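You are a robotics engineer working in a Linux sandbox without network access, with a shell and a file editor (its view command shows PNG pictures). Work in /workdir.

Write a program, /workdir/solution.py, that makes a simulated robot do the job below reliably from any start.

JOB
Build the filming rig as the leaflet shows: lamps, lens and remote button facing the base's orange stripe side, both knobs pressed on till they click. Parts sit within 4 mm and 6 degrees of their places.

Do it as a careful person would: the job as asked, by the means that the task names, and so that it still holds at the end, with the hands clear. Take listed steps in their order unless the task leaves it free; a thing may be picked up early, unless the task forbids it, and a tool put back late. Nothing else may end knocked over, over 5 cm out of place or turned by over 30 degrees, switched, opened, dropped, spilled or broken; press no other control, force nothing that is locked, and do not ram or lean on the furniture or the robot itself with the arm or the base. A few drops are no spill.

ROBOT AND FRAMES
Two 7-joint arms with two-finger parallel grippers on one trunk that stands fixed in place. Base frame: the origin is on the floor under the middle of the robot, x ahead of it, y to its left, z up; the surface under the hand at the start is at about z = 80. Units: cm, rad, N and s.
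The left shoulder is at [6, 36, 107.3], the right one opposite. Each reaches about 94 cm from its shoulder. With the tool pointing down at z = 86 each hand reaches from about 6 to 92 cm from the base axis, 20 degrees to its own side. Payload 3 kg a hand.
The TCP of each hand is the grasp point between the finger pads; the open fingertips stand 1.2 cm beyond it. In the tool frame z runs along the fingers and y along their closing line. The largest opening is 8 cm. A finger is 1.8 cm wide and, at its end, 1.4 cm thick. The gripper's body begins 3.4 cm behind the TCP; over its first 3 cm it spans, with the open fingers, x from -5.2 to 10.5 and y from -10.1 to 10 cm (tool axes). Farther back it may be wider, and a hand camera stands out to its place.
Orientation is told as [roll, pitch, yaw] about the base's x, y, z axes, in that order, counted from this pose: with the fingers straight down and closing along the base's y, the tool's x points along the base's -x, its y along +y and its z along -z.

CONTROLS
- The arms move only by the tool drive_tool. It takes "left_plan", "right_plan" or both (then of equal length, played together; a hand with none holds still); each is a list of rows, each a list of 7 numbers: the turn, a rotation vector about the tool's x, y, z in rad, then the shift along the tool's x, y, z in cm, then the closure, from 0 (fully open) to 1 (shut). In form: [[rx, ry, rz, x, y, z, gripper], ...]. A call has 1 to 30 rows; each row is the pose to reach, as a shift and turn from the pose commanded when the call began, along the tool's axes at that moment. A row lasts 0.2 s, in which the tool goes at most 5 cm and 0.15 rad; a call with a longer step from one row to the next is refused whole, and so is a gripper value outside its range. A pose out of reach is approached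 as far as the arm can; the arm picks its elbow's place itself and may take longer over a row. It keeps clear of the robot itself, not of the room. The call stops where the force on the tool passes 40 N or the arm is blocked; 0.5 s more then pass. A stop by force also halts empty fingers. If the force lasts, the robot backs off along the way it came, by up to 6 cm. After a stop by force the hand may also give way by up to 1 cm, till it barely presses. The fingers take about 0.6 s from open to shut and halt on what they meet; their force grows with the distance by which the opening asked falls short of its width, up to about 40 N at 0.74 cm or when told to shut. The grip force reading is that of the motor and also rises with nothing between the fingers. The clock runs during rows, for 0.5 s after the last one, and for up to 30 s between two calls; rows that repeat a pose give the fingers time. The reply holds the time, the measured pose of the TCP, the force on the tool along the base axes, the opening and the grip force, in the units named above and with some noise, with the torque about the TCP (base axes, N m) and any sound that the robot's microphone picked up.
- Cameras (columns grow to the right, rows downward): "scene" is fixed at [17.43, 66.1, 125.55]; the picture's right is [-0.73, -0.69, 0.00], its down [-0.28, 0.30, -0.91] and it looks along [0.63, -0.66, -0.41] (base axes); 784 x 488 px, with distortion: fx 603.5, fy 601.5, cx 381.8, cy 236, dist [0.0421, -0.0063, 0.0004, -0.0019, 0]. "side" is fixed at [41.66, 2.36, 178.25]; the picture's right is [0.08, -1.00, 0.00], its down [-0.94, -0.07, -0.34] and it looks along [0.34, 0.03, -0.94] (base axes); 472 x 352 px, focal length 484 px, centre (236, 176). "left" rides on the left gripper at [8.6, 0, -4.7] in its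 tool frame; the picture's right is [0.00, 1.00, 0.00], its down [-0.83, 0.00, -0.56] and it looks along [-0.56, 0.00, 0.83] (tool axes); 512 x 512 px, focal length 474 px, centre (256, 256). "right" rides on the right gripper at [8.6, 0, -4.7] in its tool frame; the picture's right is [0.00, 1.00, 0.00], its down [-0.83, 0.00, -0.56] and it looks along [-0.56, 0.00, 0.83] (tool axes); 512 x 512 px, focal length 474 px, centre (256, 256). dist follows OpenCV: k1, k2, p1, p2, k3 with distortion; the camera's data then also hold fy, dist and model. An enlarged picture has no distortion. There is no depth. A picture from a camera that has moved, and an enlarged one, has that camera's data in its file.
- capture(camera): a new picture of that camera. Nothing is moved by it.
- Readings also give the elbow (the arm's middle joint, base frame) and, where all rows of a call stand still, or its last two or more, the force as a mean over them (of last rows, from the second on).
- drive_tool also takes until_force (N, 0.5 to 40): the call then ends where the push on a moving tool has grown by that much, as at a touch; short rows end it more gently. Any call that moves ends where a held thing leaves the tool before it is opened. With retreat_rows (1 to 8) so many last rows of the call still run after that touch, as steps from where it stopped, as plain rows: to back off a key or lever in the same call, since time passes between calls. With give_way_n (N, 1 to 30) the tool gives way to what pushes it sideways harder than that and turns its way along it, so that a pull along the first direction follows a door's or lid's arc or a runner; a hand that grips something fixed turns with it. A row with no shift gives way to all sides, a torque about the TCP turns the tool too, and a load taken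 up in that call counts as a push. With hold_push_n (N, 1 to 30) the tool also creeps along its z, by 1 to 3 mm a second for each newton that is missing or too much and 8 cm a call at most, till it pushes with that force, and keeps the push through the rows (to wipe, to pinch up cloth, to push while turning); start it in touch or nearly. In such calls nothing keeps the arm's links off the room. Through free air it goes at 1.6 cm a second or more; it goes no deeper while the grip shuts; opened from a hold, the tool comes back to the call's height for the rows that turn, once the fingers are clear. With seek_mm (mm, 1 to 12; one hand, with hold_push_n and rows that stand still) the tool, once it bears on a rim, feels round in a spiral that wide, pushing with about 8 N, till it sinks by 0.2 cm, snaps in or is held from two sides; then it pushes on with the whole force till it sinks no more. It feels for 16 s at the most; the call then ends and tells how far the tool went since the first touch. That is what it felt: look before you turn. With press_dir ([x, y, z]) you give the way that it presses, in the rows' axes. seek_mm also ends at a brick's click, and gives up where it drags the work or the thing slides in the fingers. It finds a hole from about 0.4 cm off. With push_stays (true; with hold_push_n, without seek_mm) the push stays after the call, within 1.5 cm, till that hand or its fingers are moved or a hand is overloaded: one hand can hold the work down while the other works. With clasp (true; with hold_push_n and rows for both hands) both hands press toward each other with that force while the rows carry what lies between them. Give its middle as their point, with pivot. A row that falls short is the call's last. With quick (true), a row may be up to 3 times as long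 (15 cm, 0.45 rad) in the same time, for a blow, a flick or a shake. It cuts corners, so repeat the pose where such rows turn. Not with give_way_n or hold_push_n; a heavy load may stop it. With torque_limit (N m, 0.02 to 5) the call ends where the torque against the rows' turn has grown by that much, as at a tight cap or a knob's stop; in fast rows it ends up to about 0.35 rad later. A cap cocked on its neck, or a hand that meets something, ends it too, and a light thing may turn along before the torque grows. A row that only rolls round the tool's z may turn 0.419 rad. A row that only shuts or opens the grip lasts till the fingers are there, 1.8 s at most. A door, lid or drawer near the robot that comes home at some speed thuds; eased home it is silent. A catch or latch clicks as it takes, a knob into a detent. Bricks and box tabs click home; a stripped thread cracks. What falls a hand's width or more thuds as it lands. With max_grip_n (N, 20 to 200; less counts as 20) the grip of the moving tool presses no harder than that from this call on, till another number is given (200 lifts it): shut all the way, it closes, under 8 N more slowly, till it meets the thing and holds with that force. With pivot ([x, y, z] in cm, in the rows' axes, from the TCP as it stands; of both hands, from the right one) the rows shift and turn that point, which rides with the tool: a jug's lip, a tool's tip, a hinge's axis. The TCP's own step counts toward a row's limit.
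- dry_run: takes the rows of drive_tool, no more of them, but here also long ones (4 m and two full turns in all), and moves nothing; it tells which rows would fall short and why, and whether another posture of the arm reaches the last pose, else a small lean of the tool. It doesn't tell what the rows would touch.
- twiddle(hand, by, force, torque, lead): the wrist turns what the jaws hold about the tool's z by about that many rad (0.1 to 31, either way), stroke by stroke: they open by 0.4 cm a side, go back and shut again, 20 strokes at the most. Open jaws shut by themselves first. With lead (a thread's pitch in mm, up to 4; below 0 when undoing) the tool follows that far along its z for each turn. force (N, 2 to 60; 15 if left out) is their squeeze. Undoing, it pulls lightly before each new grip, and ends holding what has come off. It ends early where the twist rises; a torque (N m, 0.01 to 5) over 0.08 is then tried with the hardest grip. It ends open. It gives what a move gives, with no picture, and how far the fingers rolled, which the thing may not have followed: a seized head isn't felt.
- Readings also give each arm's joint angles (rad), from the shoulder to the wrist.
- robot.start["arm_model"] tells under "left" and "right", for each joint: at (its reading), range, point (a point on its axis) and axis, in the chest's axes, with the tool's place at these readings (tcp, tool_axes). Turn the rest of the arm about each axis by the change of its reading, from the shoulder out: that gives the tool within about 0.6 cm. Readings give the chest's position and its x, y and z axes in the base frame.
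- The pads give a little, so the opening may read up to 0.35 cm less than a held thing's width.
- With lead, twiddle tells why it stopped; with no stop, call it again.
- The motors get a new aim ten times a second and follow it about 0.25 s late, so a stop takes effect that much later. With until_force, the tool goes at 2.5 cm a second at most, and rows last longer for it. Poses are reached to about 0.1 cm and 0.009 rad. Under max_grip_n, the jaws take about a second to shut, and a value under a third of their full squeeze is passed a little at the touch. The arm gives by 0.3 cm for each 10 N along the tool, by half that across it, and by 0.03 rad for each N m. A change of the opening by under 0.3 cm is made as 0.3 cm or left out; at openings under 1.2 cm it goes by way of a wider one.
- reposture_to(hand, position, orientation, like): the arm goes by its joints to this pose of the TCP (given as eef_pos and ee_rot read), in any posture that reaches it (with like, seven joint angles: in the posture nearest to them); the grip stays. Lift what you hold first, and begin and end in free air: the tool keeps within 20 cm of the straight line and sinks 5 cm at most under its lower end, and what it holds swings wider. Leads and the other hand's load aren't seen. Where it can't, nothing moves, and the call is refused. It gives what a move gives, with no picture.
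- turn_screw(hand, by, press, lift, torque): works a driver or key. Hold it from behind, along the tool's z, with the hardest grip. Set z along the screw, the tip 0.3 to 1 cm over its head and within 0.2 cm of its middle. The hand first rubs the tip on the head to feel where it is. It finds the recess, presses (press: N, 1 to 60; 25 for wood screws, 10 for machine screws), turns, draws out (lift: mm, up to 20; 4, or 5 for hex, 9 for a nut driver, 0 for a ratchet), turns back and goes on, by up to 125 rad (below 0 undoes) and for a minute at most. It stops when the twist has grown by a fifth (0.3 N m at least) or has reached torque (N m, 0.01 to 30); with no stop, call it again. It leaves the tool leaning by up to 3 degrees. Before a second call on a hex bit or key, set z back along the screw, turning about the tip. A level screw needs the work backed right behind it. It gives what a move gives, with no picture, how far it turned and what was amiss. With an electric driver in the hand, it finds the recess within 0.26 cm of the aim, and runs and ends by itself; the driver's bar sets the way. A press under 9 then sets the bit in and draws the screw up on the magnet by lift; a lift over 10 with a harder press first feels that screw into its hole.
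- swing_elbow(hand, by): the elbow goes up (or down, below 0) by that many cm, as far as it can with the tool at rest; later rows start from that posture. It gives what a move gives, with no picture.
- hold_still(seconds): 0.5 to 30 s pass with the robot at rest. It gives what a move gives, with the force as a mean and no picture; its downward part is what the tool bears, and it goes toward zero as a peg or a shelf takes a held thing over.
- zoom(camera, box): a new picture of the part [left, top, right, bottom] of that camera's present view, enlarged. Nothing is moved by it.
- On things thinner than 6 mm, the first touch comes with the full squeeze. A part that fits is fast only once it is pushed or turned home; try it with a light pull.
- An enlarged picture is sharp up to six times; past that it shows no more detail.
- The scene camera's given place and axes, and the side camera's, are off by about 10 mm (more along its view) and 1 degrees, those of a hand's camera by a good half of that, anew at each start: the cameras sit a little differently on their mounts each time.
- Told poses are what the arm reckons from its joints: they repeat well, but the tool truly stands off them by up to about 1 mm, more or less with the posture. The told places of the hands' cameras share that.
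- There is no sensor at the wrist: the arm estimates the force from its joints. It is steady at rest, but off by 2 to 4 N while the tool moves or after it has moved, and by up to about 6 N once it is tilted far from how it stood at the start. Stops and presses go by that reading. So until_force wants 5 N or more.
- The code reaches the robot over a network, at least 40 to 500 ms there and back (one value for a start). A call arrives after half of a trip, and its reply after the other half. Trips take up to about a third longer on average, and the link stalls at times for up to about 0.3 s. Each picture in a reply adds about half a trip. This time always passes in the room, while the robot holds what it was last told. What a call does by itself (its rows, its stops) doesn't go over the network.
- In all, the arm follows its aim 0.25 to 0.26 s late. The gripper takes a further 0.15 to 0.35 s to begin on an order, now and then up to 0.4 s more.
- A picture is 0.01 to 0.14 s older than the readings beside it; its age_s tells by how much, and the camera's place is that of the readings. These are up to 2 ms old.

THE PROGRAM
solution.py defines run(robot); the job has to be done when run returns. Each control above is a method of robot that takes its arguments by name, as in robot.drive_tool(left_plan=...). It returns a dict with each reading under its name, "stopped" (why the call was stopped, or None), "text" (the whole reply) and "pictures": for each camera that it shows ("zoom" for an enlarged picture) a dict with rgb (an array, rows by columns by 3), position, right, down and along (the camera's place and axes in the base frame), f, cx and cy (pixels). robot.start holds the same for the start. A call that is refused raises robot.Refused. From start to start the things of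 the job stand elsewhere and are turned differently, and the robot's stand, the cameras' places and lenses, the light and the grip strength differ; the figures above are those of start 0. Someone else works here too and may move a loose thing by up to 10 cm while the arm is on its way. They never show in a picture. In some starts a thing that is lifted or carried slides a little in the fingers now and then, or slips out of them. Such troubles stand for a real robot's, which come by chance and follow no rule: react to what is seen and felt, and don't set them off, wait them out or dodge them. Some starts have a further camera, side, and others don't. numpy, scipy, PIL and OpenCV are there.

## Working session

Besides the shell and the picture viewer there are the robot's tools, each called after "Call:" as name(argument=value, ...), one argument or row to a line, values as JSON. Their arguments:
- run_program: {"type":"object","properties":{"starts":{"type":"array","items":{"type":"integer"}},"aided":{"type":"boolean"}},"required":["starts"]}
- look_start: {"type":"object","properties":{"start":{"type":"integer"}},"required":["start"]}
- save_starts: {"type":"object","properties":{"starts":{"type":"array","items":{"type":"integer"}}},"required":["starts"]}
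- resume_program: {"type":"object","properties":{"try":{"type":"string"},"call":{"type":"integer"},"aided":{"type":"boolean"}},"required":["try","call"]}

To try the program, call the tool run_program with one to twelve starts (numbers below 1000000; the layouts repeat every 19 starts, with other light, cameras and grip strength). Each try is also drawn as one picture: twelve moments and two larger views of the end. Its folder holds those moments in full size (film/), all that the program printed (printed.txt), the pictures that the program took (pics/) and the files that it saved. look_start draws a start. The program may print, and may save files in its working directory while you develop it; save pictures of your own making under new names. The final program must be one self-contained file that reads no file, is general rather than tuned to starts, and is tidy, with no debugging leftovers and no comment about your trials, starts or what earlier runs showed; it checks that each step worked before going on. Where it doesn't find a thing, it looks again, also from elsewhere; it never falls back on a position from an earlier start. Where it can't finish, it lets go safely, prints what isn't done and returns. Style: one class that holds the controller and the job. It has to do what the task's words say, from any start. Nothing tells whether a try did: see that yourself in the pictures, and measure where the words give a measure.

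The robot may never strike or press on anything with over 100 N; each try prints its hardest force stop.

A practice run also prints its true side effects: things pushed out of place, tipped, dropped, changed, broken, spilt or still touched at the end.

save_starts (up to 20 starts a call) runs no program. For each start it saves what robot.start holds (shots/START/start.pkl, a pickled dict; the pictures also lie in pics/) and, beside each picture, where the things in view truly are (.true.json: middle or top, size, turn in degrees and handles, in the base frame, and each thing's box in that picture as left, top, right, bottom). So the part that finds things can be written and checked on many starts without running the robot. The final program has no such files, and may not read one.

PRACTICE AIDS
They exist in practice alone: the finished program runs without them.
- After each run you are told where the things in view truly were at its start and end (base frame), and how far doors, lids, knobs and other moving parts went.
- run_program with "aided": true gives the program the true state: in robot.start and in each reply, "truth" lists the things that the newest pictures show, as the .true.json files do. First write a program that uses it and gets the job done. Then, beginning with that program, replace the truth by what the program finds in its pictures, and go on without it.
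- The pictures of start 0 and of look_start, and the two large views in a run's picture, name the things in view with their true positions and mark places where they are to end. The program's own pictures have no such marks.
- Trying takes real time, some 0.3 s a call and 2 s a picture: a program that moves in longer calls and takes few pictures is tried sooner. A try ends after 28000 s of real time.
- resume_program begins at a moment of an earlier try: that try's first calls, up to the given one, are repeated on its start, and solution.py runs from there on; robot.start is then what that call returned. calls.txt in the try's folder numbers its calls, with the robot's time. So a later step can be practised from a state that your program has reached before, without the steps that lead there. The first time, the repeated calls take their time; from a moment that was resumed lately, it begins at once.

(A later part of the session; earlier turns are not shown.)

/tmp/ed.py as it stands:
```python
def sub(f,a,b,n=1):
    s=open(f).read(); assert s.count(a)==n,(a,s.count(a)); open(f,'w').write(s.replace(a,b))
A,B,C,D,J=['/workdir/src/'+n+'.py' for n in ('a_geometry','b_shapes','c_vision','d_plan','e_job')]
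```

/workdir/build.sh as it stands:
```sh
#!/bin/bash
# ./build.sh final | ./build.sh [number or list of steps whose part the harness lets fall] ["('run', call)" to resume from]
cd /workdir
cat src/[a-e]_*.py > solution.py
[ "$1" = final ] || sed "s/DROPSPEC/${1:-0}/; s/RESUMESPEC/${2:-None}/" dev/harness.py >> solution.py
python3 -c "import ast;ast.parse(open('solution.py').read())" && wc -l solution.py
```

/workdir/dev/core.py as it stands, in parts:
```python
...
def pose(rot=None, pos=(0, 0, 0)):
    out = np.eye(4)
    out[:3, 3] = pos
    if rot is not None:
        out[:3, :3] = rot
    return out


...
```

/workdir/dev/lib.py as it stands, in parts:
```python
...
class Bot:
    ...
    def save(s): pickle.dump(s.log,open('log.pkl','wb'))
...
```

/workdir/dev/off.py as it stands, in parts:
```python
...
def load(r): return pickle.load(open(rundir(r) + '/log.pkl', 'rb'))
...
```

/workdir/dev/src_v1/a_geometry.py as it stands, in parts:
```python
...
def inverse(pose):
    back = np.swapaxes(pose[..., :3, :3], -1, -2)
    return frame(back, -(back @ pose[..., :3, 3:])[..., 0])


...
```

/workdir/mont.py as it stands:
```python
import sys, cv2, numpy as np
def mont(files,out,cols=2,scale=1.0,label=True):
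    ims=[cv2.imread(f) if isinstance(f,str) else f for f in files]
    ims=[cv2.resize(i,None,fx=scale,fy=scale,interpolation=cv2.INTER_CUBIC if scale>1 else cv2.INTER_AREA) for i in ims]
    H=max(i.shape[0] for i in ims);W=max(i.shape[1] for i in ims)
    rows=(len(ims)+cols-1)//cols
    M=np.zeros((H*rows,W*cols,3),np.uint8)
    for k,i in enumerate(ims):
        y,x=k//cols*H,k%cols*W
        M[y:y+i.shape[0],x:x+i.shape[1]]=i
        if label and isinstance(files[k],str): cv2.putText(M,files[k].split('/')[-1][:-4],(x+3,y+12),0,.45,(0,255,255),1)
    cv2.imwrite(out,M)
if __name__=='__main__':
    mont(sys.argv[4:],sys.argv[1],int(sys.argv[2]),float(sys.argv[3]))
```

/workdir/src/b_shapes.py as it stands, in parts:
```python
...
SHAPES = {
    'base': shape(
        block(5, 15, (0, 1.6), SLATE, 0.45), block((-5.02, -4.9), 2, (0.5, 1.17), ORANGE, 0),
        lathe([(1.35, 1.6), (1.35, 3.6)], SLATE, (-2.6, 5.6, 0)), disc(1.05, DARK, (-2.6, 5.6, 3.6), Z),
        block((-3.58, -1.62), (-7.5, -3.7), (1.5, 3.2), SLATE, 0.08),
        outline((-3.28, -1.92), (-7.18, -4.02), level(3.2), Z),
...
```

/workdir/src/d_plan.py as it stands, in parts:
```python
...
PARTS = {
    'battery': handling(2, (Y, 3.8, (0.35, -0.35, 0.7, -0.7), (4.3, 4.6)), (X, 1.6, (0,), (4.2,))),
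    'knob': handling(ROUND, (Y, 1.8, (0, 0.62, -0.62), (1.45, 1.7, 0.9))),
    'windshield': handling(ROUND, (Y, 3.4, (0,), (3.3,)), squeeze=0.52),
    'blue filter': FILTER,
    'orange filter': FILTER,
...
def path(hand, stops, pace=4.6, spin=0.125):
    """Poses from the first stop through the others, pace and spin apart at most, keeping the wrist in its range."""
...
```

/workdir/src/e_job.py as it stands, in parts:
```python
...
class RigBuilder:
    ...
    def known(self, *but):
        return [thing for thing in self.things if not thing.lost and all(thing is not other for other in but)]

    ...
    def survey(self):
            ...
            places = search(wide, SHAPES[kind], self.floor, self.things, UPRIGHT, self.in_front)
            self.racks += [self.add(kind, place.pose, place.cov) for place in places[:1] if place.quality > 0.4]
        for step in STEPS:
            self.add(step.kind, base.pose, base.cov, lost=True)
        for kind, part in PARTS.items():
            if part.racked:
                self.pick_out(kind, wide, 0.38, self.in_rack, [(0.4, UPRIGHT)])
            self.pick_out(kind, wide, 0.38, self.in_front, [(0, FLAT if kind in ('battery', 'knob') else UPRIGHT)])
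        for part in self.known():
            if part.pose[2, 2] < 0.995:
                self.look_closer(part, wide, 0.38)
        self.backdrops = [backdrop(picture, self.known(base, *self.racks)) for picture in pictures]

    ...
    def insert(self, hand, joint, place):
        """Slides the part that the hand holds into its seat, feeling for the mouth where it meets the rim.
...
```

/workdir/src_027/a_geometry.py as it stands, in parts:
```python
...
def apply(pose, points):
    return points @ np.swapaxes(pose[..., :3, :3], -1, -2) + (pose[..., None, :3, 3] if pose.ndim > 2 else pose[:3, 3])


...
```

Call:
run_program(
  starts=[178,0,18,4],
  aided=true,
)

```text
start 178: the program ran to its end; ended at 108 s after 31 calls; force stops 0; side effects: none; picture: runs/028_start178/film.png
truly, at the start (base frame, cm): rig base middle [67.3, -10.0, 82.5], turned -90.0 degrees; long post middle [57.3, 10.5, 86.4], turned -90.0 degrees; long post middle [69.3, 10.5, 86.4], turned -90.0 degrees; short post middle [63.3, 10.5, 84.4], turned -90.0 degrees; lamp head middle [44.8, 3.7, 83.5], turned 134.0 degrees; battery pack middle [36.6, -32.7, 82.6], turned -55.0 degrees; orange filter middle [72.0, -31.5, 84.8], turned -90.0 degrees; lamp head middle [68.0, 19.0, 84.0], turned -90.0 degrees; battery pack middle [56.8, -46.0, 83.1], turned -90.0 degrees; blue filter middle [65.5, -31.5, 84.8], turned -90.0 degrees; camera cradle middle [76.8, 21.0, 82.2], turned -90.0 degrees; pocket camera middle [64.9, -43.0, 82.8], turned -90.0 degrees; stick microphone middle [75.3, 10.5, 84.5], turned -90.0 degrees; microphone windshield middle [73.8, -43.0, 82.6], turned -90.0 degrees; shutter remote middle [58.8, -31.5, 83.5], turned -90.0 degrees; lamp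 knob middle [57.3, 26.0, 81.2], turned -90.0 degrees
truly, at the end (base frame, cm): rig base middle [67.3, -10.0, 82.5], turned -90.0 degrees; long post middle [57.3, 10.5, 86.4], turned -90.0 degrees; long post middle [69.3, 10.5, 86.4], turned -90.0 degrees; short post middle [63.3, 10.5, 84.4], turned -90.0 degrees; lamp head middle [44.8, 3.7, 83.5], turned 134.0 degrees; battery pack middle [36.6, -32.7, 82.6], turned -55.0 degrees; orange filter middle [72.0, -31.5, 84.8], turned -90.0 degrees; lamp head middle [68.0, 19.0, 84.0], turned -90.0 degrees; battery pack middle [56.8, -46.0, 83.1], turned -90.0 degrees; blue filter middle [65.5, -31.5, 84.8], turned -90.0 degrees; camera cradle middle [76.8, 21.0, 82.2], turned -90.0 degrees; pocket camera middle [64.9, -43.0, 82.8], turned -90.0 degrees; stick microphone middle [75.3, 10.5, 84.5], turned -90.0 degrees; microphone windshield middle [73.8, -43.0, 82.6], turned -90.0 degrees; shutter remote middle [58.8, -31.5, 83.5], turned -90.0 degrees; lamp knob middle [57.3, 26.0, 81.2], turned -90.0 degrees
Stopped: 'wide rack'.
The rig is built.
time 107.7 done 0

start 0: the program ran to its end; ended at 229 s after 50 calls; force stops 0; side effects: none; picture: runs/028_start0/film.png
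truly, at the start (base frame, cm): rig base middle [77.3, 5.0, 82.5], turned -90.0 degrees; long post middle [67.3, 25.5, 86.4], turned -90.0 degrees; long post middle [79.3, 25.5, 86.4], turned -90.0 degrees; short post middle [73.3, 25.5, 84.4], turned -90.0 degrees; lamp head middle [68.0, 34.0, 84.0], turned -90.0 degrees; battery pack middle [66.8, -25.0, 83.1], turned -90.0 degrees; orange filter middle [82.0, -16.5, 84.8], turned -90.0 degrees; lamp head middle [78.0, 34.0, 84.0], turned -90.0 degrees; battery pack middle [57.2, -18.2, 80.8], turned -93.0 degrees; blue filter middle [75.5, -16.5, 84.8], turned -90.0 degrees; camera cradle middle [86.8, 36.0, 82.2], turned -90.0 degrees; pocket camera middle [74.9, -28.0, 82.8], turned -90.0 degrees; stick microphone middle [85.3, 25.5, 84.5], turned -90.0 degrees; microphone windshield middle [83.8, -28.0, 82.6], turned -90.0 degrees; shutter remote middle [68.8, -16.5, 83.5], turned -90.0 degrees; lamp knob middle [59.5, 36.6, 81.0], turned -54.0 degrees
truly, at the end (base frame, cm): rig base middle [77.3, 5.0, 82.5], turned -90.0 degrees; long post middle [67.3, 25.5, 86.4], turned -90.0 degrees; long post middle [79.3, 25.5, 86.4], turned -90.0 degrees; short post middle [73.3, 25.5, 84.4], turned -90.0 degrees; lamp head middle [68.0, 34.0, 84.0], turned -90.0 degrees; battery pack middle [66.8, -25.0, 83.1], turned -90.0 degrees; orange filter middle [82.0, -16.5, 84.8], turned -90.0 degrees; lamp head middle [78.0, 34.0, 84.0], turned -90.0 degrees; battery pack middle [57.2, -18.2, 80.8], turned -93.0 degrees; blue filter middle [75.5, -16.5, 84.8], turned -90.0 degrees; camera cradle middle [86.8, 36.0, 82.2], turned -90.0 degrees; pocket camera middle [74.9, -28.0, 82.8], turned -90.0 degrees; stick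 microphone middle [85.3, 25.5, 84.5], turned -90.0 degrees; microphone windshield middle [83.8, -28.0, 82.6], turned -90.0 degrees; shutter remote middle [68.8, -16.5, 83.5], turned -90.0 degrees; lamp knob middle [59.5, 36.6, 81.0], turned -54.0 degrees
The rig is built.
time 228.7 done 0

start 18: the program ran to its end; ended at 132 s after 32 calls; force stops 0; side effects: none; picture: runs/028_start18/film.png
truly, at the start (base frame, cm): rig base middle [67.3, 0.0, 82.5], turned -90.0 degrees; long post middle [57.3, 20.5, 86.4], turned -90.0 degrees; long post middle [69.3, 20.5, 86.4], turned -90.0 degrees; short post middle [63.3, 20.5, 84.4], turned -90.0 degrees; lamp head middle [58.0, 29.0, 84.0], turned -90.0 degrees; battery pack middle [56.8, -30.0, 83.1], turned -90.0 degrees; orange filter middle [72.0, -21.5, 84.8], turned -90.0 degrees; lamp head middle [68.0, 29.0, 84.0], turned -90.0 degrees; battery pack middle [40.5, -21.5, 82.6], turned 16.0 degrees; blue filter middle [65.5, -21.5, 84.8], turned -90.0 degrees; camera cradle middle [76.8, 31.0, 82.2], turned -90.0 degrees; pocket camera middle [64.9, -33.0, 82.8], turned -90.0 degrees; stick microphone middle [75.3, 20.5, 84.5], turned -90.0 degrees; microphone windshield middle [73.8, -33.0, 82.6], turned -90.0 degrees; shutter remote middle [58.8, -21.5, 83.5], turned -90.0 degrees; lamp knob middle [48.6, 36.9, 80.9], turned 82.0 degrees
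truly, at the end (base frame, cm): rig base middle [67.3, 0.0, 82.5], turned -90.0 degrees; long post middle [57.3, 20.5, 86.4], turned -90.0 degrees; long post middle [69.3, 20.5, 86.4], turned -90.0 degrees; short post middle [63.3, 20.5, 84.4], turned -90.0 degrees; lamp head middle [58.0, 29.0, 84.0], turned -90.0 degrees; battery pack middle [56.8, -30.0, 83.1], turned -90.0 degrees; orange filter middle [72.0, -21.5, 84.8], turned -90.0 degrees; lamp head middle [68.0, 29.0, 84.0], turned -90.0 degrees; battery pack middle [40.5, -21.5, 82.6], turned 16.0 degrees; blue filter middle [65.5, -21.5, 84.8], turned -90.0 degrees; camera cradle middle [76.8, 31.0, 82.2], turned -90.0 degrees; pocket camera middle [64.9, -33.0, 82.8], turned -90.0 degrees; stick microphone middle [75.3, 20.5, 84.5], turned -90.0 degrees; microphone windshield middle [73.8, -33.0, 82.6], turned -90.0 degrees; shutter remote middle [58.8, -21.5, 83.5], turned -90.0 degrees; lamp knob middle [48.6, 36.9, 80.9], turned 82.0 degrees
Stopped: 'narrow rack'.
The rig is built.
time 131.8 done 0

start 4: the program ran to its end; ended at 118 s after 31 calls; force stops 0; side effects: none; picture: runs/028_start4/film.png
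truly, at the start (base frame, cm): rig base middle [72.3, 5.0, 82.5], turned -90.0 degrees; long post middle [62.3, 25.5, 86.4], turned -90.0 degrees; long post middle [74.3, 25.5, 86.4], turned -90.0 degrees; short post middle [68.3, 25.5, 84.4], turned -90.0 degrees; lamp head middle [63.0, 34.0, 84.0], turned -90.0 degrees; battery pack middle [51.7, -22.6, 80.8], turned 131.0 degrees; orange filter middle [77.0, -16.5, 84.8], turned -90.0 degrees; lamp head middle [73.0, 34.0, 84.0], turned -90.0 degrees; battery pack middle [51.3, -13.9, 82.6], turned 162.0 degrees; blue filter middle [70.5, -16.5, 84.8], turned -90.0 degrees; camera cradle middle [81.8, 36.0, 82.2], turned -90.0 degrees; pocket camera middle [69.9, -28.0, 82.8], turned -90.0 degrees; stick microphone middle [80.3, 25.5, 84.5], turned -90.0 degrees; microphone windshield middle [78.8, -28.0, 82.6], turned -90.0 degrees; shutter remote middle [63.8, -16.5, 83.5], turned -90.0 degrees; lamp knob middle [62.3, 41.0, 81.2], turned -90.0 degrees
truly, at the end (base frame, cm): rig base middle [72.3, 5.0, 82.5], turned -90.0 degrees; long post middle [62.3, 25.5, 86.4], turned -90.0 degrees; long post middle [74.3, 25.5, 86.4], turned -90.0 degrees; short post middle [68.3, 25.5, 84.4], turned -90.0 degrees; lamp head middle [63.0, 34.0, 84.0], turned -90.0 degrees; battery pack middle [51.7, -22.6, 80.8], turned 131.0 degrees; orange filter middle [77.0, -16.5, 84.8], turned -90.0 degrees; lamp head middle [73.0, 34.0, 84.0], turned -90.0 degrees; battery pack middle [51.3, -13.9, 82.6], turned 162.0 degrees; blue filter middle [70.5, -16.5, 84.8], turned -90.0 degrees; camera cradle middle [81.8, 36.0, 82.2], turned -90.0 degrees; pocket camera middle [69.9, -28.0, 82.8], turned -90.0 degrees; stick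 microphone middle [80.3, 25.5, 84.5], turned -90.0 degrees; microphone windshield middle [78.8, -28.0, 82.6], turned -90.0 degrees; shutter remote middle [63.8, -16.5, 83.5], turned -90.0 degrees; lamp knob middle [62.3, 41.0, 81.2], turned -90.0 degrees
Stopped: 'wide rack'.
The rig is built.
time 118.0 done 0
```

```bash
cd /workdir && ./build.sh final; for r in runs/028_*; do echo $r; grep -E "CLOSER|survey|battery|knob|EXC|REFUSED" $r/trace.txt | cut -c1-200; done
```

```text
1702 solution.py
runs/028_start0
[  83.6 c31] CLOSER long post False [67.4  25.47 86.31] [-0. -0.  1.] cpu 39 err [ 0.1  -0.03 -0.09] tilt 0/0
[ 120.2 c35] CLOSER long post False [79.44 25.45 86.32] [ 0. -0.  1.] cpu 33 err [ 0.14 -0.05 -0.08] tilt 0/0
[ 160.1 c40] CLOSER battery False [ 57.15 -18.22  80.75] [-1.    0.06  0.  ] cpu 42 err [-0.05 -0.02 -0.05] tilt 90/90
[ 199.3 c45] CLOSER knob False [59.52 36.57 80.87] [-0.35 -0.01  0.94] cpu 17 err [ 0.02 -0.03 -0.13] tilt 20/20
[ 199.3 c45] survey cpu 234 floor 80.431 mat [77.363  5.013 80.413] eyes [-0.16  -0.484  0.422  0.003 -0.009  0.003] [-0.147 -0.123 -0.513 -0.01  -0.     0.   ]
[ 199.3 c45]    battery (array([ 66.78, -25.01,  83.04]), array([  0.1,   0. , 179.9]))
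[ 199.3 c45]    battery (array([ 57.15, -18.22,  80.75]), array([ -2.6, -90. ,  -2.5]))
[ 199.3 c45]    knob (array([73.4 , 41.  , 81.16]), array([-0. , -0. , 87.2]))
[ 199.3 c45]    knob (array([59.52, 36.57, 80.87]), array([  0.3, -20.3,   1.6]))
runs/028_start178
[  79.5 c30] EXC in pick_out KeyError('wide rack')
[  79.5 c30] EXC in look_closer KeyError('wide rack')
[  79.5 c30] EXC in survey KeyError('wide rack')
runs/028_start18
[  98.6 c31] EXC in pick_out KeyError('narrow rack')
[  98.6 c31] EXC in look_closer KeyError('narrow rack')
[  98.6 c31] EXC in survey KeyError('narrow rack')
runs/028_start4
[  85.1 c30] EXC in pick_out KeyError('wide rack')
[  85.1 c30] EXC in look_closer KeyError('wide rack')
[  85.1 c30] EXC in survey KeyError('wide rack')
```

```bash
cd /workdir && OMP_NUM_THREADS=1 python3 - <<'E'
import sys; sys.path.insert(0,'/workdir/dev')
from off import *
import glob,os
for r in sorted(glob.glob('/workdir/runs/02[3-8]_*/log.pkl')):
    r=r.split('/')[-2]; L=load(r); st=L['end']; inv=inverse(st['things'][0]['pose'])
    print(r,*[(t['kind'][0],apply(inv@t['pose'],SHAPES[t['kind']].middle).round(2),(inv@t['pose'])[:3,2].round(2),(inv@t['pose'])[1,0].round(3)) for t in st['things'] if t['kind'].endswith('rack')])
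E
```

```text
023_start135 ('n', array([-1.  , 20.52,  0.99]), array([-0.,  0., -1.]), np.float64(-0.001)) ('w', array([ -2.08, -21.44,   0.93]), array([0., 0., 1.]), np.float64(-0.001))
023_start142 ('n', array([-1.03, 20.61,  0.95]), array([-0., -0., -1.]), np.float64(-0.0)) ('w', array([ -2.06, -21.43,   1.01]), array([0., 0., 1.]), np.float64(0.0))
023_start144 ('n', array([-0.98, 20.41,  1.03]), array([ 0., -0.,  1.]), np.float64(-0.002)) ('w', array([ -2.21, -21.61,   1.06]), array([-0.  , -0.01, -1.  ]), np.float64(-0.001))
023_start145 ('n', array([-1.01, 20.55,  0.97]), array([-0.  , -0.01, -1.  ]), np.float64(-0.001)) ('w', array([ -2.02, -21.49,   1.01]), array([0.  , 0.01, 1.  ]), np.float64(0.0))
023_start148 ('n', array([-1.04, 20.44,  1.  ]), array([0.  , 0.01, 1.  ]), np.float64(0.0)) ('w', array([ -2.1 , -21.63,   1.09]), array([-0.  , -0.02, -1.  ]), np.float64(0.0))
023_start151 ('n', array([-1.03, 20.41,  0.88]), array([ 0.  , -0.01,  1.  ]), np.float64(-0.0)) ('w', array([ -2.  , -21.66,   0.96]), array([0., 0., 1.]), np.float64(-0.0))
024_start152 ('n', array([-1.06, 20.44,  0.94]), array([0., 0., 1.]), np.float64(0.0)) ('w', array([ -2.17, -21.58,   0.99]), array([-0., -0., -1.]), np.float64(-0.001))
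024_start153 ('n', array([-1.17, 20.48,  0.93]), array([0.  , 0.01, 1.  ]), np.float64(0.0)) ('w', array([ -2.14, -21.57,   1.04]), array([0.  , 0.01, 1.  ]), np.float64(0.0))
024_start156 ('n', array([-1.09, 20.62,  0.95]), array([-0.01,  0.01, -1.  ]), np.float64(-0.0)) ('w', array([ -2.15, -21.56,   0.97]), array([-0., -0., -1.]), np.float64(-0.001))
024_start163 ('n', array([-1.01, 20.73,  1.07]), array([ 0.  , -0.01,  1.  ]), np.float64(-0.0)) ('w', array([ -2.17, -21.41,   1.05]), array([0., 0., 1.]), np.float64(0.0))
024_start167 ('n', array([-0.91, 20.59,  0.98]), array([-0.01, -0.  , -1.  ]), np.float64(-0.0)) ('w', array([ -1.92, -21.41,   0.96]), array([0.  , 0.01, 1.  ]), np.float64(0.001))
024_start169 ('n', array([-1.06, 20.49,  1.  ]), array([0., 0., 1.]), np.float64(0.001)) ('w', array([ -2.03, -21.54,   1.04]), array([0.  , 0.01, 1.  ]), np.float64(0.0))
025_start13 ('n', array([-1.04, 20.5 ,  0.95]), array([-0.,  0., -1.]), np.float64(-0.0)) ('w', array([ -2.13, -21.64,   1.07]), array([0.  , 0.01, 1.  ]), np.float64(0.0))
025_start17 ('n', array([-1.05, 20.5 ,  0.97]), array([ 0., -0.,  1.]), np.float64(-0.001)) ('w', array([ -2.01, -21.49,   1.03]), array([-0.  , -0.01, -1.  ]), np.float64(0.001))
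025_start3 ('n', array([-1.02, 20.45,  0.9 ]), array([-0.  ,  0.01, -1.  ]), np.float64(-0.0)) ('w', array([ -1.96, -21.58,   0.92]), array([-0., -0., -1.]), np.float64(-0.0))
026_start16 ('n', array([-0.99, 20.55,  0.97]), array([ 0., -0.,  1.]), np.float64(-0.0)) ('w', array([ -1.96, -21.47,   1.06]), array([0.  , 0.01, 1.  ]), np.float64(-0.0))
026_start3 ('n', array([-0.97, 20.46,  0.92]), array([-0.  ,  0.01, -1.  ]), np.float64(0.0)) ('w', array([ -1.9 , -21.56,   0.94]), array([0., 0., 1.]), np.float64(0.0))
026_start7 ('n', array([-0.98, 20.47,  1.  ]), array([0., 0., 1.]), np.float64(-0.0)) ('w', array([ -1.99, -21.58,   1.06]), array([-0.  , -0.01, -1.  ]), np.float64(-0.001))
028_start0 ('n', array([-0.97, 20.51,  1.  ]), array([-0.  , -0.01,  1.  ]), np.float64(0.001)) ('w', array([ -2.04, -21.47,   1.04]), array([0., 0., 1.]), np.float64(-0.0))
028_start178 ('n', array([-1.04, 20.51,  1.  ]), array([0.  , 0.01, 1.  ]), np.float64(-0.002)) ('w', array([ -1.96, -21.42,   0.94]), array([-0., -0., -1.]), np.float64(0.0))
028_start18 ('n', array([-1.06, 20.52,  0.97]), array([-0., -0., -1.]), np.float64(-0.0)) ('w', array([ -2.01, -21.52,   0.94]), array([-0.,  0.,  1.]), np.float64(-0.001))
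028_start4 ('n', array([-1.03, 20.49,  0.98]), array([-0., -0.,  1.]), np.float64(-0.0)) ('w', array([ -2.02, -21.47,   0.94]), array([ 0., -0., -1.]), np.float64(-0.0))
```

```bash
cd /workdir && python3 - <<'E'
exec(open('/tmp/ed.py').read())
sub(J,"""        for part in self.known():
            if part.pose[2, 2] < 0.995:
""","""        for part in self.known(base, *self.racks):
            if part.pose[2, 2] < 0.995 and not PARTS[part.kind].racked:
""")
E
awk 'length>120' src/*.py; ./build.sh final; diff -r src_027 src; rm -rf src_029; cp -r src src_029
```

```text
1702 solution.py
diff -r src_027/b_shapes.py src/b_shapes.py
150c150
<     'mat': shape(block(13.75, 39.45, (-0.5, 0), PALE)),
---
>     'mat': shape(block((-17, 13), 39.5, (-0.5, 0), PALE)),
diff -r src_027/d_plan.py src/d_plan.py
68,69c68,69
<         (np.eye(4), (80, 120, (-9, -0.5))), (shift(17 * X) @ turn(0.4 * Y), ((0, 9), 28, (0, 32))),
<         (shift(27 * X), ((0, 9), 120, (0, 90))))]
---
>         (np.eye(4), (80, 120, (-9, -0.5))), (shift(16.2 * X) @ turn(0.4 * Y), ((0, 9), 28, (0, 32))),
>         (shift(26.2 * X), ((0, 9), 120, (0, 90))))]
diff -r src_027/e_job.py src/e_job.py
189c189
<         """Finds the base, calibrates both hand cameras on it, and finds all else."""
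---
>         """Finds the base, calibrates the hand cameras on it, finds all else, and looks closer at what isn't upright."""
213a214,216
>         for part in self.known(base, *self.racks):
>             if part.pose[2, 2] < 0.995 and not PARTS[part.kind].racked:
>                 self.look_closer(part, wide, 0.38)
268c271
<         return (apply(inverse(self.mat.pose), points)[..., 0] < 21) & (points[..., 0] > 25)
---
>         return (apply(inverse(self.mat.pose), points)[..., 0] < 20) & (points[..., 0] > 25)
383a387,393
>     def look_closer(self, part, pictures, least):
>         """Finds a part anew, or loses it, by these pictures and two close ones, which it returns."""
>         lead = apply(part.pose, part.form.middle)
>         closer, part.lost = self.views_of(lead, 34), True
>         self.pick_out(part.kind, closer + pictures, least, lambda points: norm(points - lead) < 4)
>         return closer
> 
397c407
<         spots = [self.mat.pose[:3, 3] + [x, y, 0] for x in (0, -22) for y in (0, 28, -28)]
---
>         spots = [self.mat.pose[:3, 3] + [x, y, 0] for x in (-1, -23) for y in (0, 28, -28)]
412,414c422
<                 lead, part.lost = apply(part.pose, part.form.middle), True
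<                 closer = self.views_of(lead, 34)
<                 self.pick_out(part.kind, closer + pictures, least - 0.03, lambda points: norm(points - lead) < 4)
---
>                 closer = self.look_closer(part, pictures, least - 0.03)
468c476
<         spots = apply(self.mat.pose, np.array([[x, y, 0] for y in (0, 11, -11, 22, -22) for x in (-9.5, -20)]))
---
>         spots = apply(self.mat.pose, np.array([[x, y, 0] for y in (0, 11, -11, 22, -22) for x in (-10.5, -22.5)]))
611c619
<         if not self.feel(hand, goal, 10, 0.5) and norm(difference(hand.aim, goal)[:3]) > 0.4:
---
>         if not self.feel(hand, goal, 10, 0.5) and norm(difference(hand.aim, goal)[:3]) > 0.7:
616c624
<         hand.load, hand.grip, hand.span = part, inverse(move.grasp), move.width
---
>         hand.load, hand.grip, hand.span = part, inverse(hand.aim) @ part.pose, move.width
```

Call:
run_program(
  starts=[197,190,194,201,208,191],
)

```text
start 197: the program ran to its end; ended at 692 s after 316 calls; force stops 0; side effects: none; picture: runs/029_start197/film.png
truly, at the start (base frame, cm): rig base middle [67.3, -10.0, 82.5], turned -90.0 degrees; long post middle [57.3, 10.5, 86.4], turned -90.0 degrees; long post middle [69.3, 10.5, 86.4], turned -90.0 degrees; short post middle [63.3, 10.5, 84.4], turned -90.0 degrees; lamp head middle [44.8, 3.7, 83.5], turned 134.0 degrees; battery pack middle [36.6, -32.7, 82.6], turned -55.0 degrees; orange filter middle [72.0, -31.5, 84.8], turned -90.0 degrees; lamp head middle [68.0, 19.0, 84.0], turned -90.0 degrees; battery pack middle [56.8, -46.0, 83.1], turned -90.0 degrees; blue filter middle [65.5, -31.5, 84.8], turned -90.0 degrees; camera cradle middle [76.8, 21.0, 82.2], turned -90.0 degrees; pocket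 camera middle [64.9, -43.0, 82.8], turned -90.0 degrees; stick microphone middle [75.3, 10.5, 84.5], turned -90.0 degrees; microphone windshield middle [73.8, -43.0, 82.6], turned -90.0 degrees; shutter remote middle [58.8, -31.5, 83.5], turned -90.0 degrees; lamp knob middle [57.3, 26.0, 81.2], turned -90.0 degrees
truly, at the end (base frame, cm): rig base middle [67.3, -10.0, 82.5], turned -90.0 degrees; long post middle [69.1, -21.0, 87.6], turned 180.0 degrees; long post middle [69.1, 1.0, 87.6], turned -90.0 degrees; short post middle [69.1, -10.0, 85.6], turned 180.0 degrees; lamp head middle [69.8, -21.0, 94.4], turned -90.0 degrees; battery pack middle [71.4, 0.9, 93.9], turned -90.0 degrees; orange filter middle [67.7, 0.9, 95.2], turned -90.0 degrees; lamp head middle [69.8, 1.0, 94.4], turned -90.0 degrees; battery pack middle [71.3, -20.9, 93.9], turned -90.0 degrees; blue filter middle [67.7, -21.0, 95.2], turned -90.0 degrees; camera cradle middle [69.1, -10.0, 89.0], turned 90.0 degrees; pocket camera middle [68.7, -10.0, 91.9], turned -90.0 degrees; stick microphone middle [64.7, -4.4, 85.7], turned -88.0 degrees; microphone windshield middle [64.7, -4.4, 88.7], turned -60.0 degrees; shutter remote middle [64.7, -15.6, 84.7], turned -90.0 degrees; lamp knob middle [69.3, -21.0, 97.9], turned -143.0 degrees
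The rig is built.

start 190: the program ran to its end; ended at 820 s after 373 calls; force stops 0; side effects: none; picture: runs/029_start190/film.png
truly, at the start (base frame, cm): rig base middle [77.3, 5.0, 82.5], turned -90.0 degrees; long post middle [67.3, 25.5, 86.4], turned -90.0 degrees; long post middle [79.3, 25.5, 86.4], turned -90.0 degrees; short post middle [73.3, 25.5, 84.4], turned -90.0 degrees; lamp head middle [68.0, 34.0, 84.0], turned -90.0 degrees; battery pack middle [66.8, -25.0, 83.1], turned -90.0 degrees; orange filter middle [82.0, -16.5, 84.8], turned -90.0 degrees; lamp head middle [78.0, 34.0, 84.0], turned -90.0 degrees; battery pack middle [57.2, -18.2, 80.8], turned -93.0 degrees; blue filter middle [75.5, -16.5, 84.8], turned -90.0 degrees; camera cradle middle [86.8, 36.0, 82.2], turned -90.0 degrees; pocket camera middle [74.9, -28.0, 82.8], turned -90.0 degrees; stick microphone middle [85.3, 25.5, 84.5], turned -90.0 degrees; microphone windshield middle [83.8, -28.0, 82.6], turned -90.0 degrees; shutter remote middle [68.8, -16.5, 83.5], turned -90.0 degrees; lamp knob middle [59.5, 36.6, 81.0], turned -54.0 degrees
truly, at the end (base frame, cm): rig base middle [77.3, 5.0, 82.5], turned -90.0 degrees; long post middle [79.1, -6.0, 87.6], turned -90.0 degrees; long post middle [79.1, 16.0, 87.6], turned -90.0 degrees; short post middle [79.1, 5.0, 85.6], turned -180.0 degrees; lamp head middle [79.8, -6.0, 94.4], turned -90.0 degrees; battery pack middle [81.3, -6.0, 93.9], turned -90.0 degrees; orange filter middle [77.6, 15.9, 95.2], turned -90.0 degrees; lamp head middle [79.8, 16.0, 94.4], turned -90.0 degrees; battery pack middle [81.4, 16.0, 93.9], turned 90.0 degrees; blue filter middle [77.7, -6.0, 95.2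], turned -90.0 degrees; camera cradle middle [79.1, 5.0, 89.0], turned -90.0 degrees; pocket camera middle [78.7, 5.0, 91.9], turned -90.0 degrees; stick microphone middle [74.7, 10.6, 85.7], turned -143.0 degrees; microphone windshield middle [74.7, 10.6, 88.7], turned -118.0 degrees; shutter remote middle [74.7, -0.6, 84.7], turned -90.0 degrees; lamp knob middle [79.2, -6.0, 97.9], turned 126.0 degrees
The rig is built.

start 194: the program ran to its end; ended at 744 s after 335 calls; force stops 0; side effects: none; picture: runs/029_start194/film.png
truly, at the start (base frame, cm): rig base middle [72.3, 5.0, 82.5], turned -90.0 degrees; long post middle [62.3, 25.5, 86.4], turned -90.0 degrees; long post middle [74.3, 25.5, 86.4], turned -90.0 degrees; short post middle [68.3, 25.5, 84.4], turned -90.0 degrees; lamp head middle [63.0, 34.0, 84.0], turned -90.0 degrees; battery pack middle [51.7, -22.6, 80.8], turned 131.0 degrees; orange filter middle [77.0, -16.5, 84.8], turned -90.0 degrees; lamp head middle [73.0, 34.0, 84.0], turned -90.0 degrees; battery pack middle [51.3, -13.9, 82.6], turned 162.0 degrees; blue filter middle [70.5, -16.5, 84.8], turned -90.0 degrees; camera cradle middle [81.8, 36.0, 82.2], turned -90.0 degrees; pocket camera middle [69.9, -28.0, 82.8], turned -90.0 degrees; stick microphone middle [80.3, 25.5, 84.5], turned -90.0 degrees; microphone windshield middle [78.8, -28.0, 82.6], turned -90.0 degrees; shutter remote middle [63.8, -16.5, 83.5], turned -90.0 degrees; lamp knob middle [62.3, 41.0, 81.2], turned -90.0 degrees
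truly, at the end (base frame, cm): rig base middle [72.3, 5.0, 82.5], turned -90.0 degrees; long post middle [74.1, -6.0, 87.6], turned -90.0 degrees; long post middle [74.1, 16.0, 87.6], turned -90.0 degrees; short post middle [74.1, 5.0, 85.6], turned 180.0 degrees; lamp head middle [74.8, -6.0, 94.4], turned -91.0 degrees; battery pack middle [76.3, 15.9, 93.9], turned -90.0 degrees; orange filter middle [72.6, 15.9, 95.2], turned -90.0 degrees; lamp head middle [74.8, 16.0, 94.4], turned -90.0 degrees; battery pack middle [76.3, -6.1, 93.9], turned 89.0 degrees; blue filter middle [72.6, -6.0, 95.2], turned -91.0 degrees; camera cradle middle [74.1, 5.0, 89.0], turned -91.0 degrees; pocket camera middle [73.7, 5.0, 91.9], turned -91.0 degrees; stick microphone middle [69.7, 10.6, 85.7], turned -95.0 degrees; microphone windshield middle [69.7, 10.6, 88.7], turned -140.0 degrees; shutter remote middle [69.7, -0.6, 84.7], turned -90.0 degrees; lamp knob middle [74.2, 16.0, 97.9], turned -84.0 degrees
The rig is built.

start 201: the program ran to its end; ended at 708 s after 329 calls; force stops 0; side effects: none; picture: runs/029_start201/film.png
truly, at the start (base frame, cm): rig base middle [72.3, 5.0, 82.5], turned -90.0 degrees; long post middle [62.3, 25.5, 86.4], turned -90.0 degrees; long post middle [74.3, 25.5, 86.4], turned -90.0 degrees; short post middle [68.3, 25.5, 84.4], turned -90.0 degrees; lamp head middle [63.0, 34.0, 84.0], turned -90.0 degrees; battery pack middle [48.9, -20.4, 82.6], turned 178.0 degrees; orange filter middle [77.0, -16.5, 84.8], turned -90.0 degrees; lamp head middle [73.0, 34.0, 84.0], turned -90.0 degrees; battery pack middle [52.2, -28.9, 80.8], turned 140.0 degrees; blue filter middle [70.5, -16.5, 84.8],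 turned -90.0 degrees; camera cradle middle [81.8, 36.0, 82.2], turned -90.0 degrees; pocket camera middle [69.9, -28.0, 82.8], turned -90.0 degrees; stick microphone middle [80.3, 25.5, 84.5], turned -90.0 degrees; microphone windshield middle [78.8, -28.0, 82.6], turned -90.0 degrees; shutter remote middle [63.8, -16.5, 83.5], turned -90.0 degrees; lamp knob middle [62.3, 41.0, 81.2], turned -90.0 degrees
truly, at the end (base frame, cm): rig base middle [72.3, 5.0, 82.5], turned -90.0 degrees; long post middle [74.1, -6.0, 87.6], turned -90.0 degrees; long post middle [74.1, 16.0, 87.6], turned -90.0 degrees; short post middle [74.1, 5.0, 85.6], turned 180.0 degrees; lamp head middle [74.8, -6.1, 94.4], turned -90.0 degrees; battery pack middle [76.3, -6.0, 93.9], turned 90.0 degrees; orange filter middle [72.6, 15.9, 95.2], turned -90.0 degrees; lamp head middle [74.8, 16.0, 94.4], turned -90.0 degrees; battery pack middle [76.3, 16.0, 93.9], turned -90.0 degrees; blue filter middle [72.6, -6.1, 95.2], turned -89.0 degrees; camera cradle middle [74.1, 5.0, 89.0], turned -91.0 degrees; pocket camera middle [73.7, 5.1, 91.9], turned -91.0 degrees; stick microphone middle [69.7, 10.6, 85.7], turned -98.0 degrees; microphone windshield middle [69.6, 10.6, 88.7], turned -138.0 degrees; shutter remote middle [69.7, -0.6, 84.7], turned -90.0 degrees; lamp knob middle [74.3, 16.0, 97.9], turned -88.0 degrees
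The rig is built.

start 208: the program ran to its end; ended at 972 s after 344 calls; force stops 0; side effects: none; picture: runs/029_start208/film.png
truly, at the start (base frame, cm): rig base middle [67.3, 0.0, 82.5], turned -90.0 degrees; long post middle [57.3, 20.5, 86.4], turned -90.0 degrees; long post middle [69.3, 20.5, 86.4], turned -90.0 degrees; short post middle [63.3, 20.5, 84.4], turned -90.0 degrees; lamp head middle [58.0, 29.0, 84.0], turned -90.0 degrees; battery pack middle [56.8, -30.0, 83.1], turned -90.0 degrees; orange filter middle [72.0, -21.5, 84.8], turned -90.0 degrees; lamp head middle [68.0, 29.0, 84.0], turned -90.0 degrees; battery pack middle [40.5, -21.5, 82.6], turned 16.0 degrees; blue filter middle [65.5, -21.5, 84.8], turned -90.0 degrees; camera cradle middle [76.8, 31.0, 82.2], turned -90.0 degrees; pocket camera middle [64.9, -33.0, 82.8], turned -90.0 degrees; stick microphone middle [75.3, 20.5, 84.5], turned -90.0 degrees; microphone windshield middle [73.8, -33.0, 82.6], turned -90.0 degrees; shutter remote middle [58.8, -21.5, 83.5], turned -90.0 degrees; lamp knob middle [48.6, 36.9, 80.9], turned 82.0 degrees
truly, at the end (base frame, cm): rig base middle [67.3, 0.0, 82.5], turned -90.0 degrees; long post middle [69.1, -11.0, 87.6], turned 180.0 degrees; long post middle [69.1, 11.0, 87.6], turned -90.0 degrees; short post middle [69.1, 0.0, 85.6], turned 180.0 degrees; lamp head middle [69.8, -11.1, 94.4], turned -90.0 degrees; battery pack middle [71.3, -11.0, 93.9], turned -90.0 degrees; orange filter middle [67.6, 10.9, 95.2], turned -90.0 degrees; lamp head middle [69.8, 11.0, 94.4], turned -90.0 degrees; battery pack middle [71.3, 10.9, 93.9], turned -90.0 degrees; blue filter middle [67.6, -11.0,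 95.2], turned -90.0 degrees; camera cradle middle [69.1, 0.0, 89.0], turned -91.0 degrees; pocket camera middle [68.7, 0.0, 91.9], turned -91.0 degrees; stick microphone middle [64.7, 5.6, 85.7], turned -99.0 degrees; microphone windshield middle [64.7, 5.6, 88.7], turned -138.0 degrees; shutter remote middle [64.7, -5.6, 84.7], turned -90.0 degrees; lamp knob middle [69.2, 11.0, 97.9], turned 57.0 degrees
The rig is built.

start 191: the program ran to its end; ended at 999 s after 367 calls; force stops 0; side effects: none; picture: runs/029_start191/film.png
truly, at the start (base frame, cm): rig base middle [67.3, -10.0, 82.5], turned -90.0 degrees; long post middle [57.3, 10.5, 86.4], turned -90.0 degrees; long post middle [69.3, 10.5, 86.4], turned -90.0 degrees; short post middle [63.3, 10.5, 84.4], turned -90.0 degrees; lamp head middle [58.0, 19.0, 84.0], turned -90.0 degrees; battery pack middle [56.8, -40.0, 83.1], turned -90.0 degrees; orange filter middle [72.0, -31.5, 84.8], turned -90.0 degrees; lamp head middle [68.0, 19.0, 84.0], turned -90.0 degrees; battery pack middle [56.8, -46.0, 83.1], turned -90.0 degrees; blue filter middle [65.5, -31.5, 84.8], turned -90.0 degrees; camera cradle middle [76.8, 21.0, 82.2], turned -90.0 degrees; pocket camera middle [64.9, -43.0, 82.8], turned -90.0 degrees; stick microphone middle [75.3, 10.5, 84.5], turned -90.0 degrees; microphone windshield middle [73.8, -43.0, 82.6], turned -90.0 degrees; shutter remote middle [58.8, -31.5, 83.5], turned -90.0 degrees; lamp knob middle [49.6, 21.2, 81.0], turned 81.0 degrees
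truly, at the end (base frame, cm): rig base middle [67.3, -10.0, 82.5], turned -90.0 degrees; long post middle [69.1, -21.0, 87.6], turned -180.0 degrees; long post middle [69.1, 1.0, 87.6], turned -90.0 degrees; short post middle [69.1, -10.0, 85.6], turned 180.0 degrees; lamp head middle [69.8, -21.0, 94.4], turned -90.0 degrees; battery pack middle [71.4, -20.9, 93.9], turned -90.0 degrees; orange filter middle [67.6, 0.9, 95.2], turned -90.0 degrees; lamp head middle [69.8, 1.0, 94.4], turned -90.0 degrees; battery pack middle [71.3, 0.9, 93.9], turned -90.0 degrees; blue filter middle [67.7, -21.0, 95.2], turned -90.0 degrees; camera cradle middle [69.1, -10.0, 89.0], turned 89.0 degrees; pocket camera middle [68.8, -10.0, 91.9], turned -91.0 degrees; stick microphone middle [64.7, -4.4, 85.7], turned -85.0 degrees; microphone windshield middle [64.7, -4.4, 88.7], turned -56.0 degrees; shutter remote middle [64.7, -15.6, 84.7], turned -90.0 degrees; lamp knob middle [69.3, -21.0, 97.9], turned 66.0 degrees
Setback: the battery slipped out of the fingers.
The rig is built.
```

```bash
cd /workdir && ls runs/029_start191/film && python3 - <<'E'
from PIL import Image, ImageDraw
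import glob,os
S=[197,190,194,201,208,191]
im=Image.new('RGB',(3*512,4*440))
for k,s in enumerate(S):
    fs=sorted(glob.glob(f'runs/029_start{s}/pics/*_zoom.png'))[-2:]
    for j,f in enumerate(fs):
        a=Image.open(f).convert('RGB').crop((0,0,512,440)); ImageDraw.Draw(a).text((3,3),f'{s} {os.path.basename(f)}',fill=(255,255,0))
        im.paste(a,((k%3)*512,((k//3)*2+j)*440))
im.save('/tmp/end029.png')
E
```

```text
00_0s.png
01_27s.png
02_55s.png
03_143s.png
04_180s.png
05_232s.png
06_301s.png
07_374s.png
08_466s.png
09_658s.png
10_818s.png
11_999s.png
```

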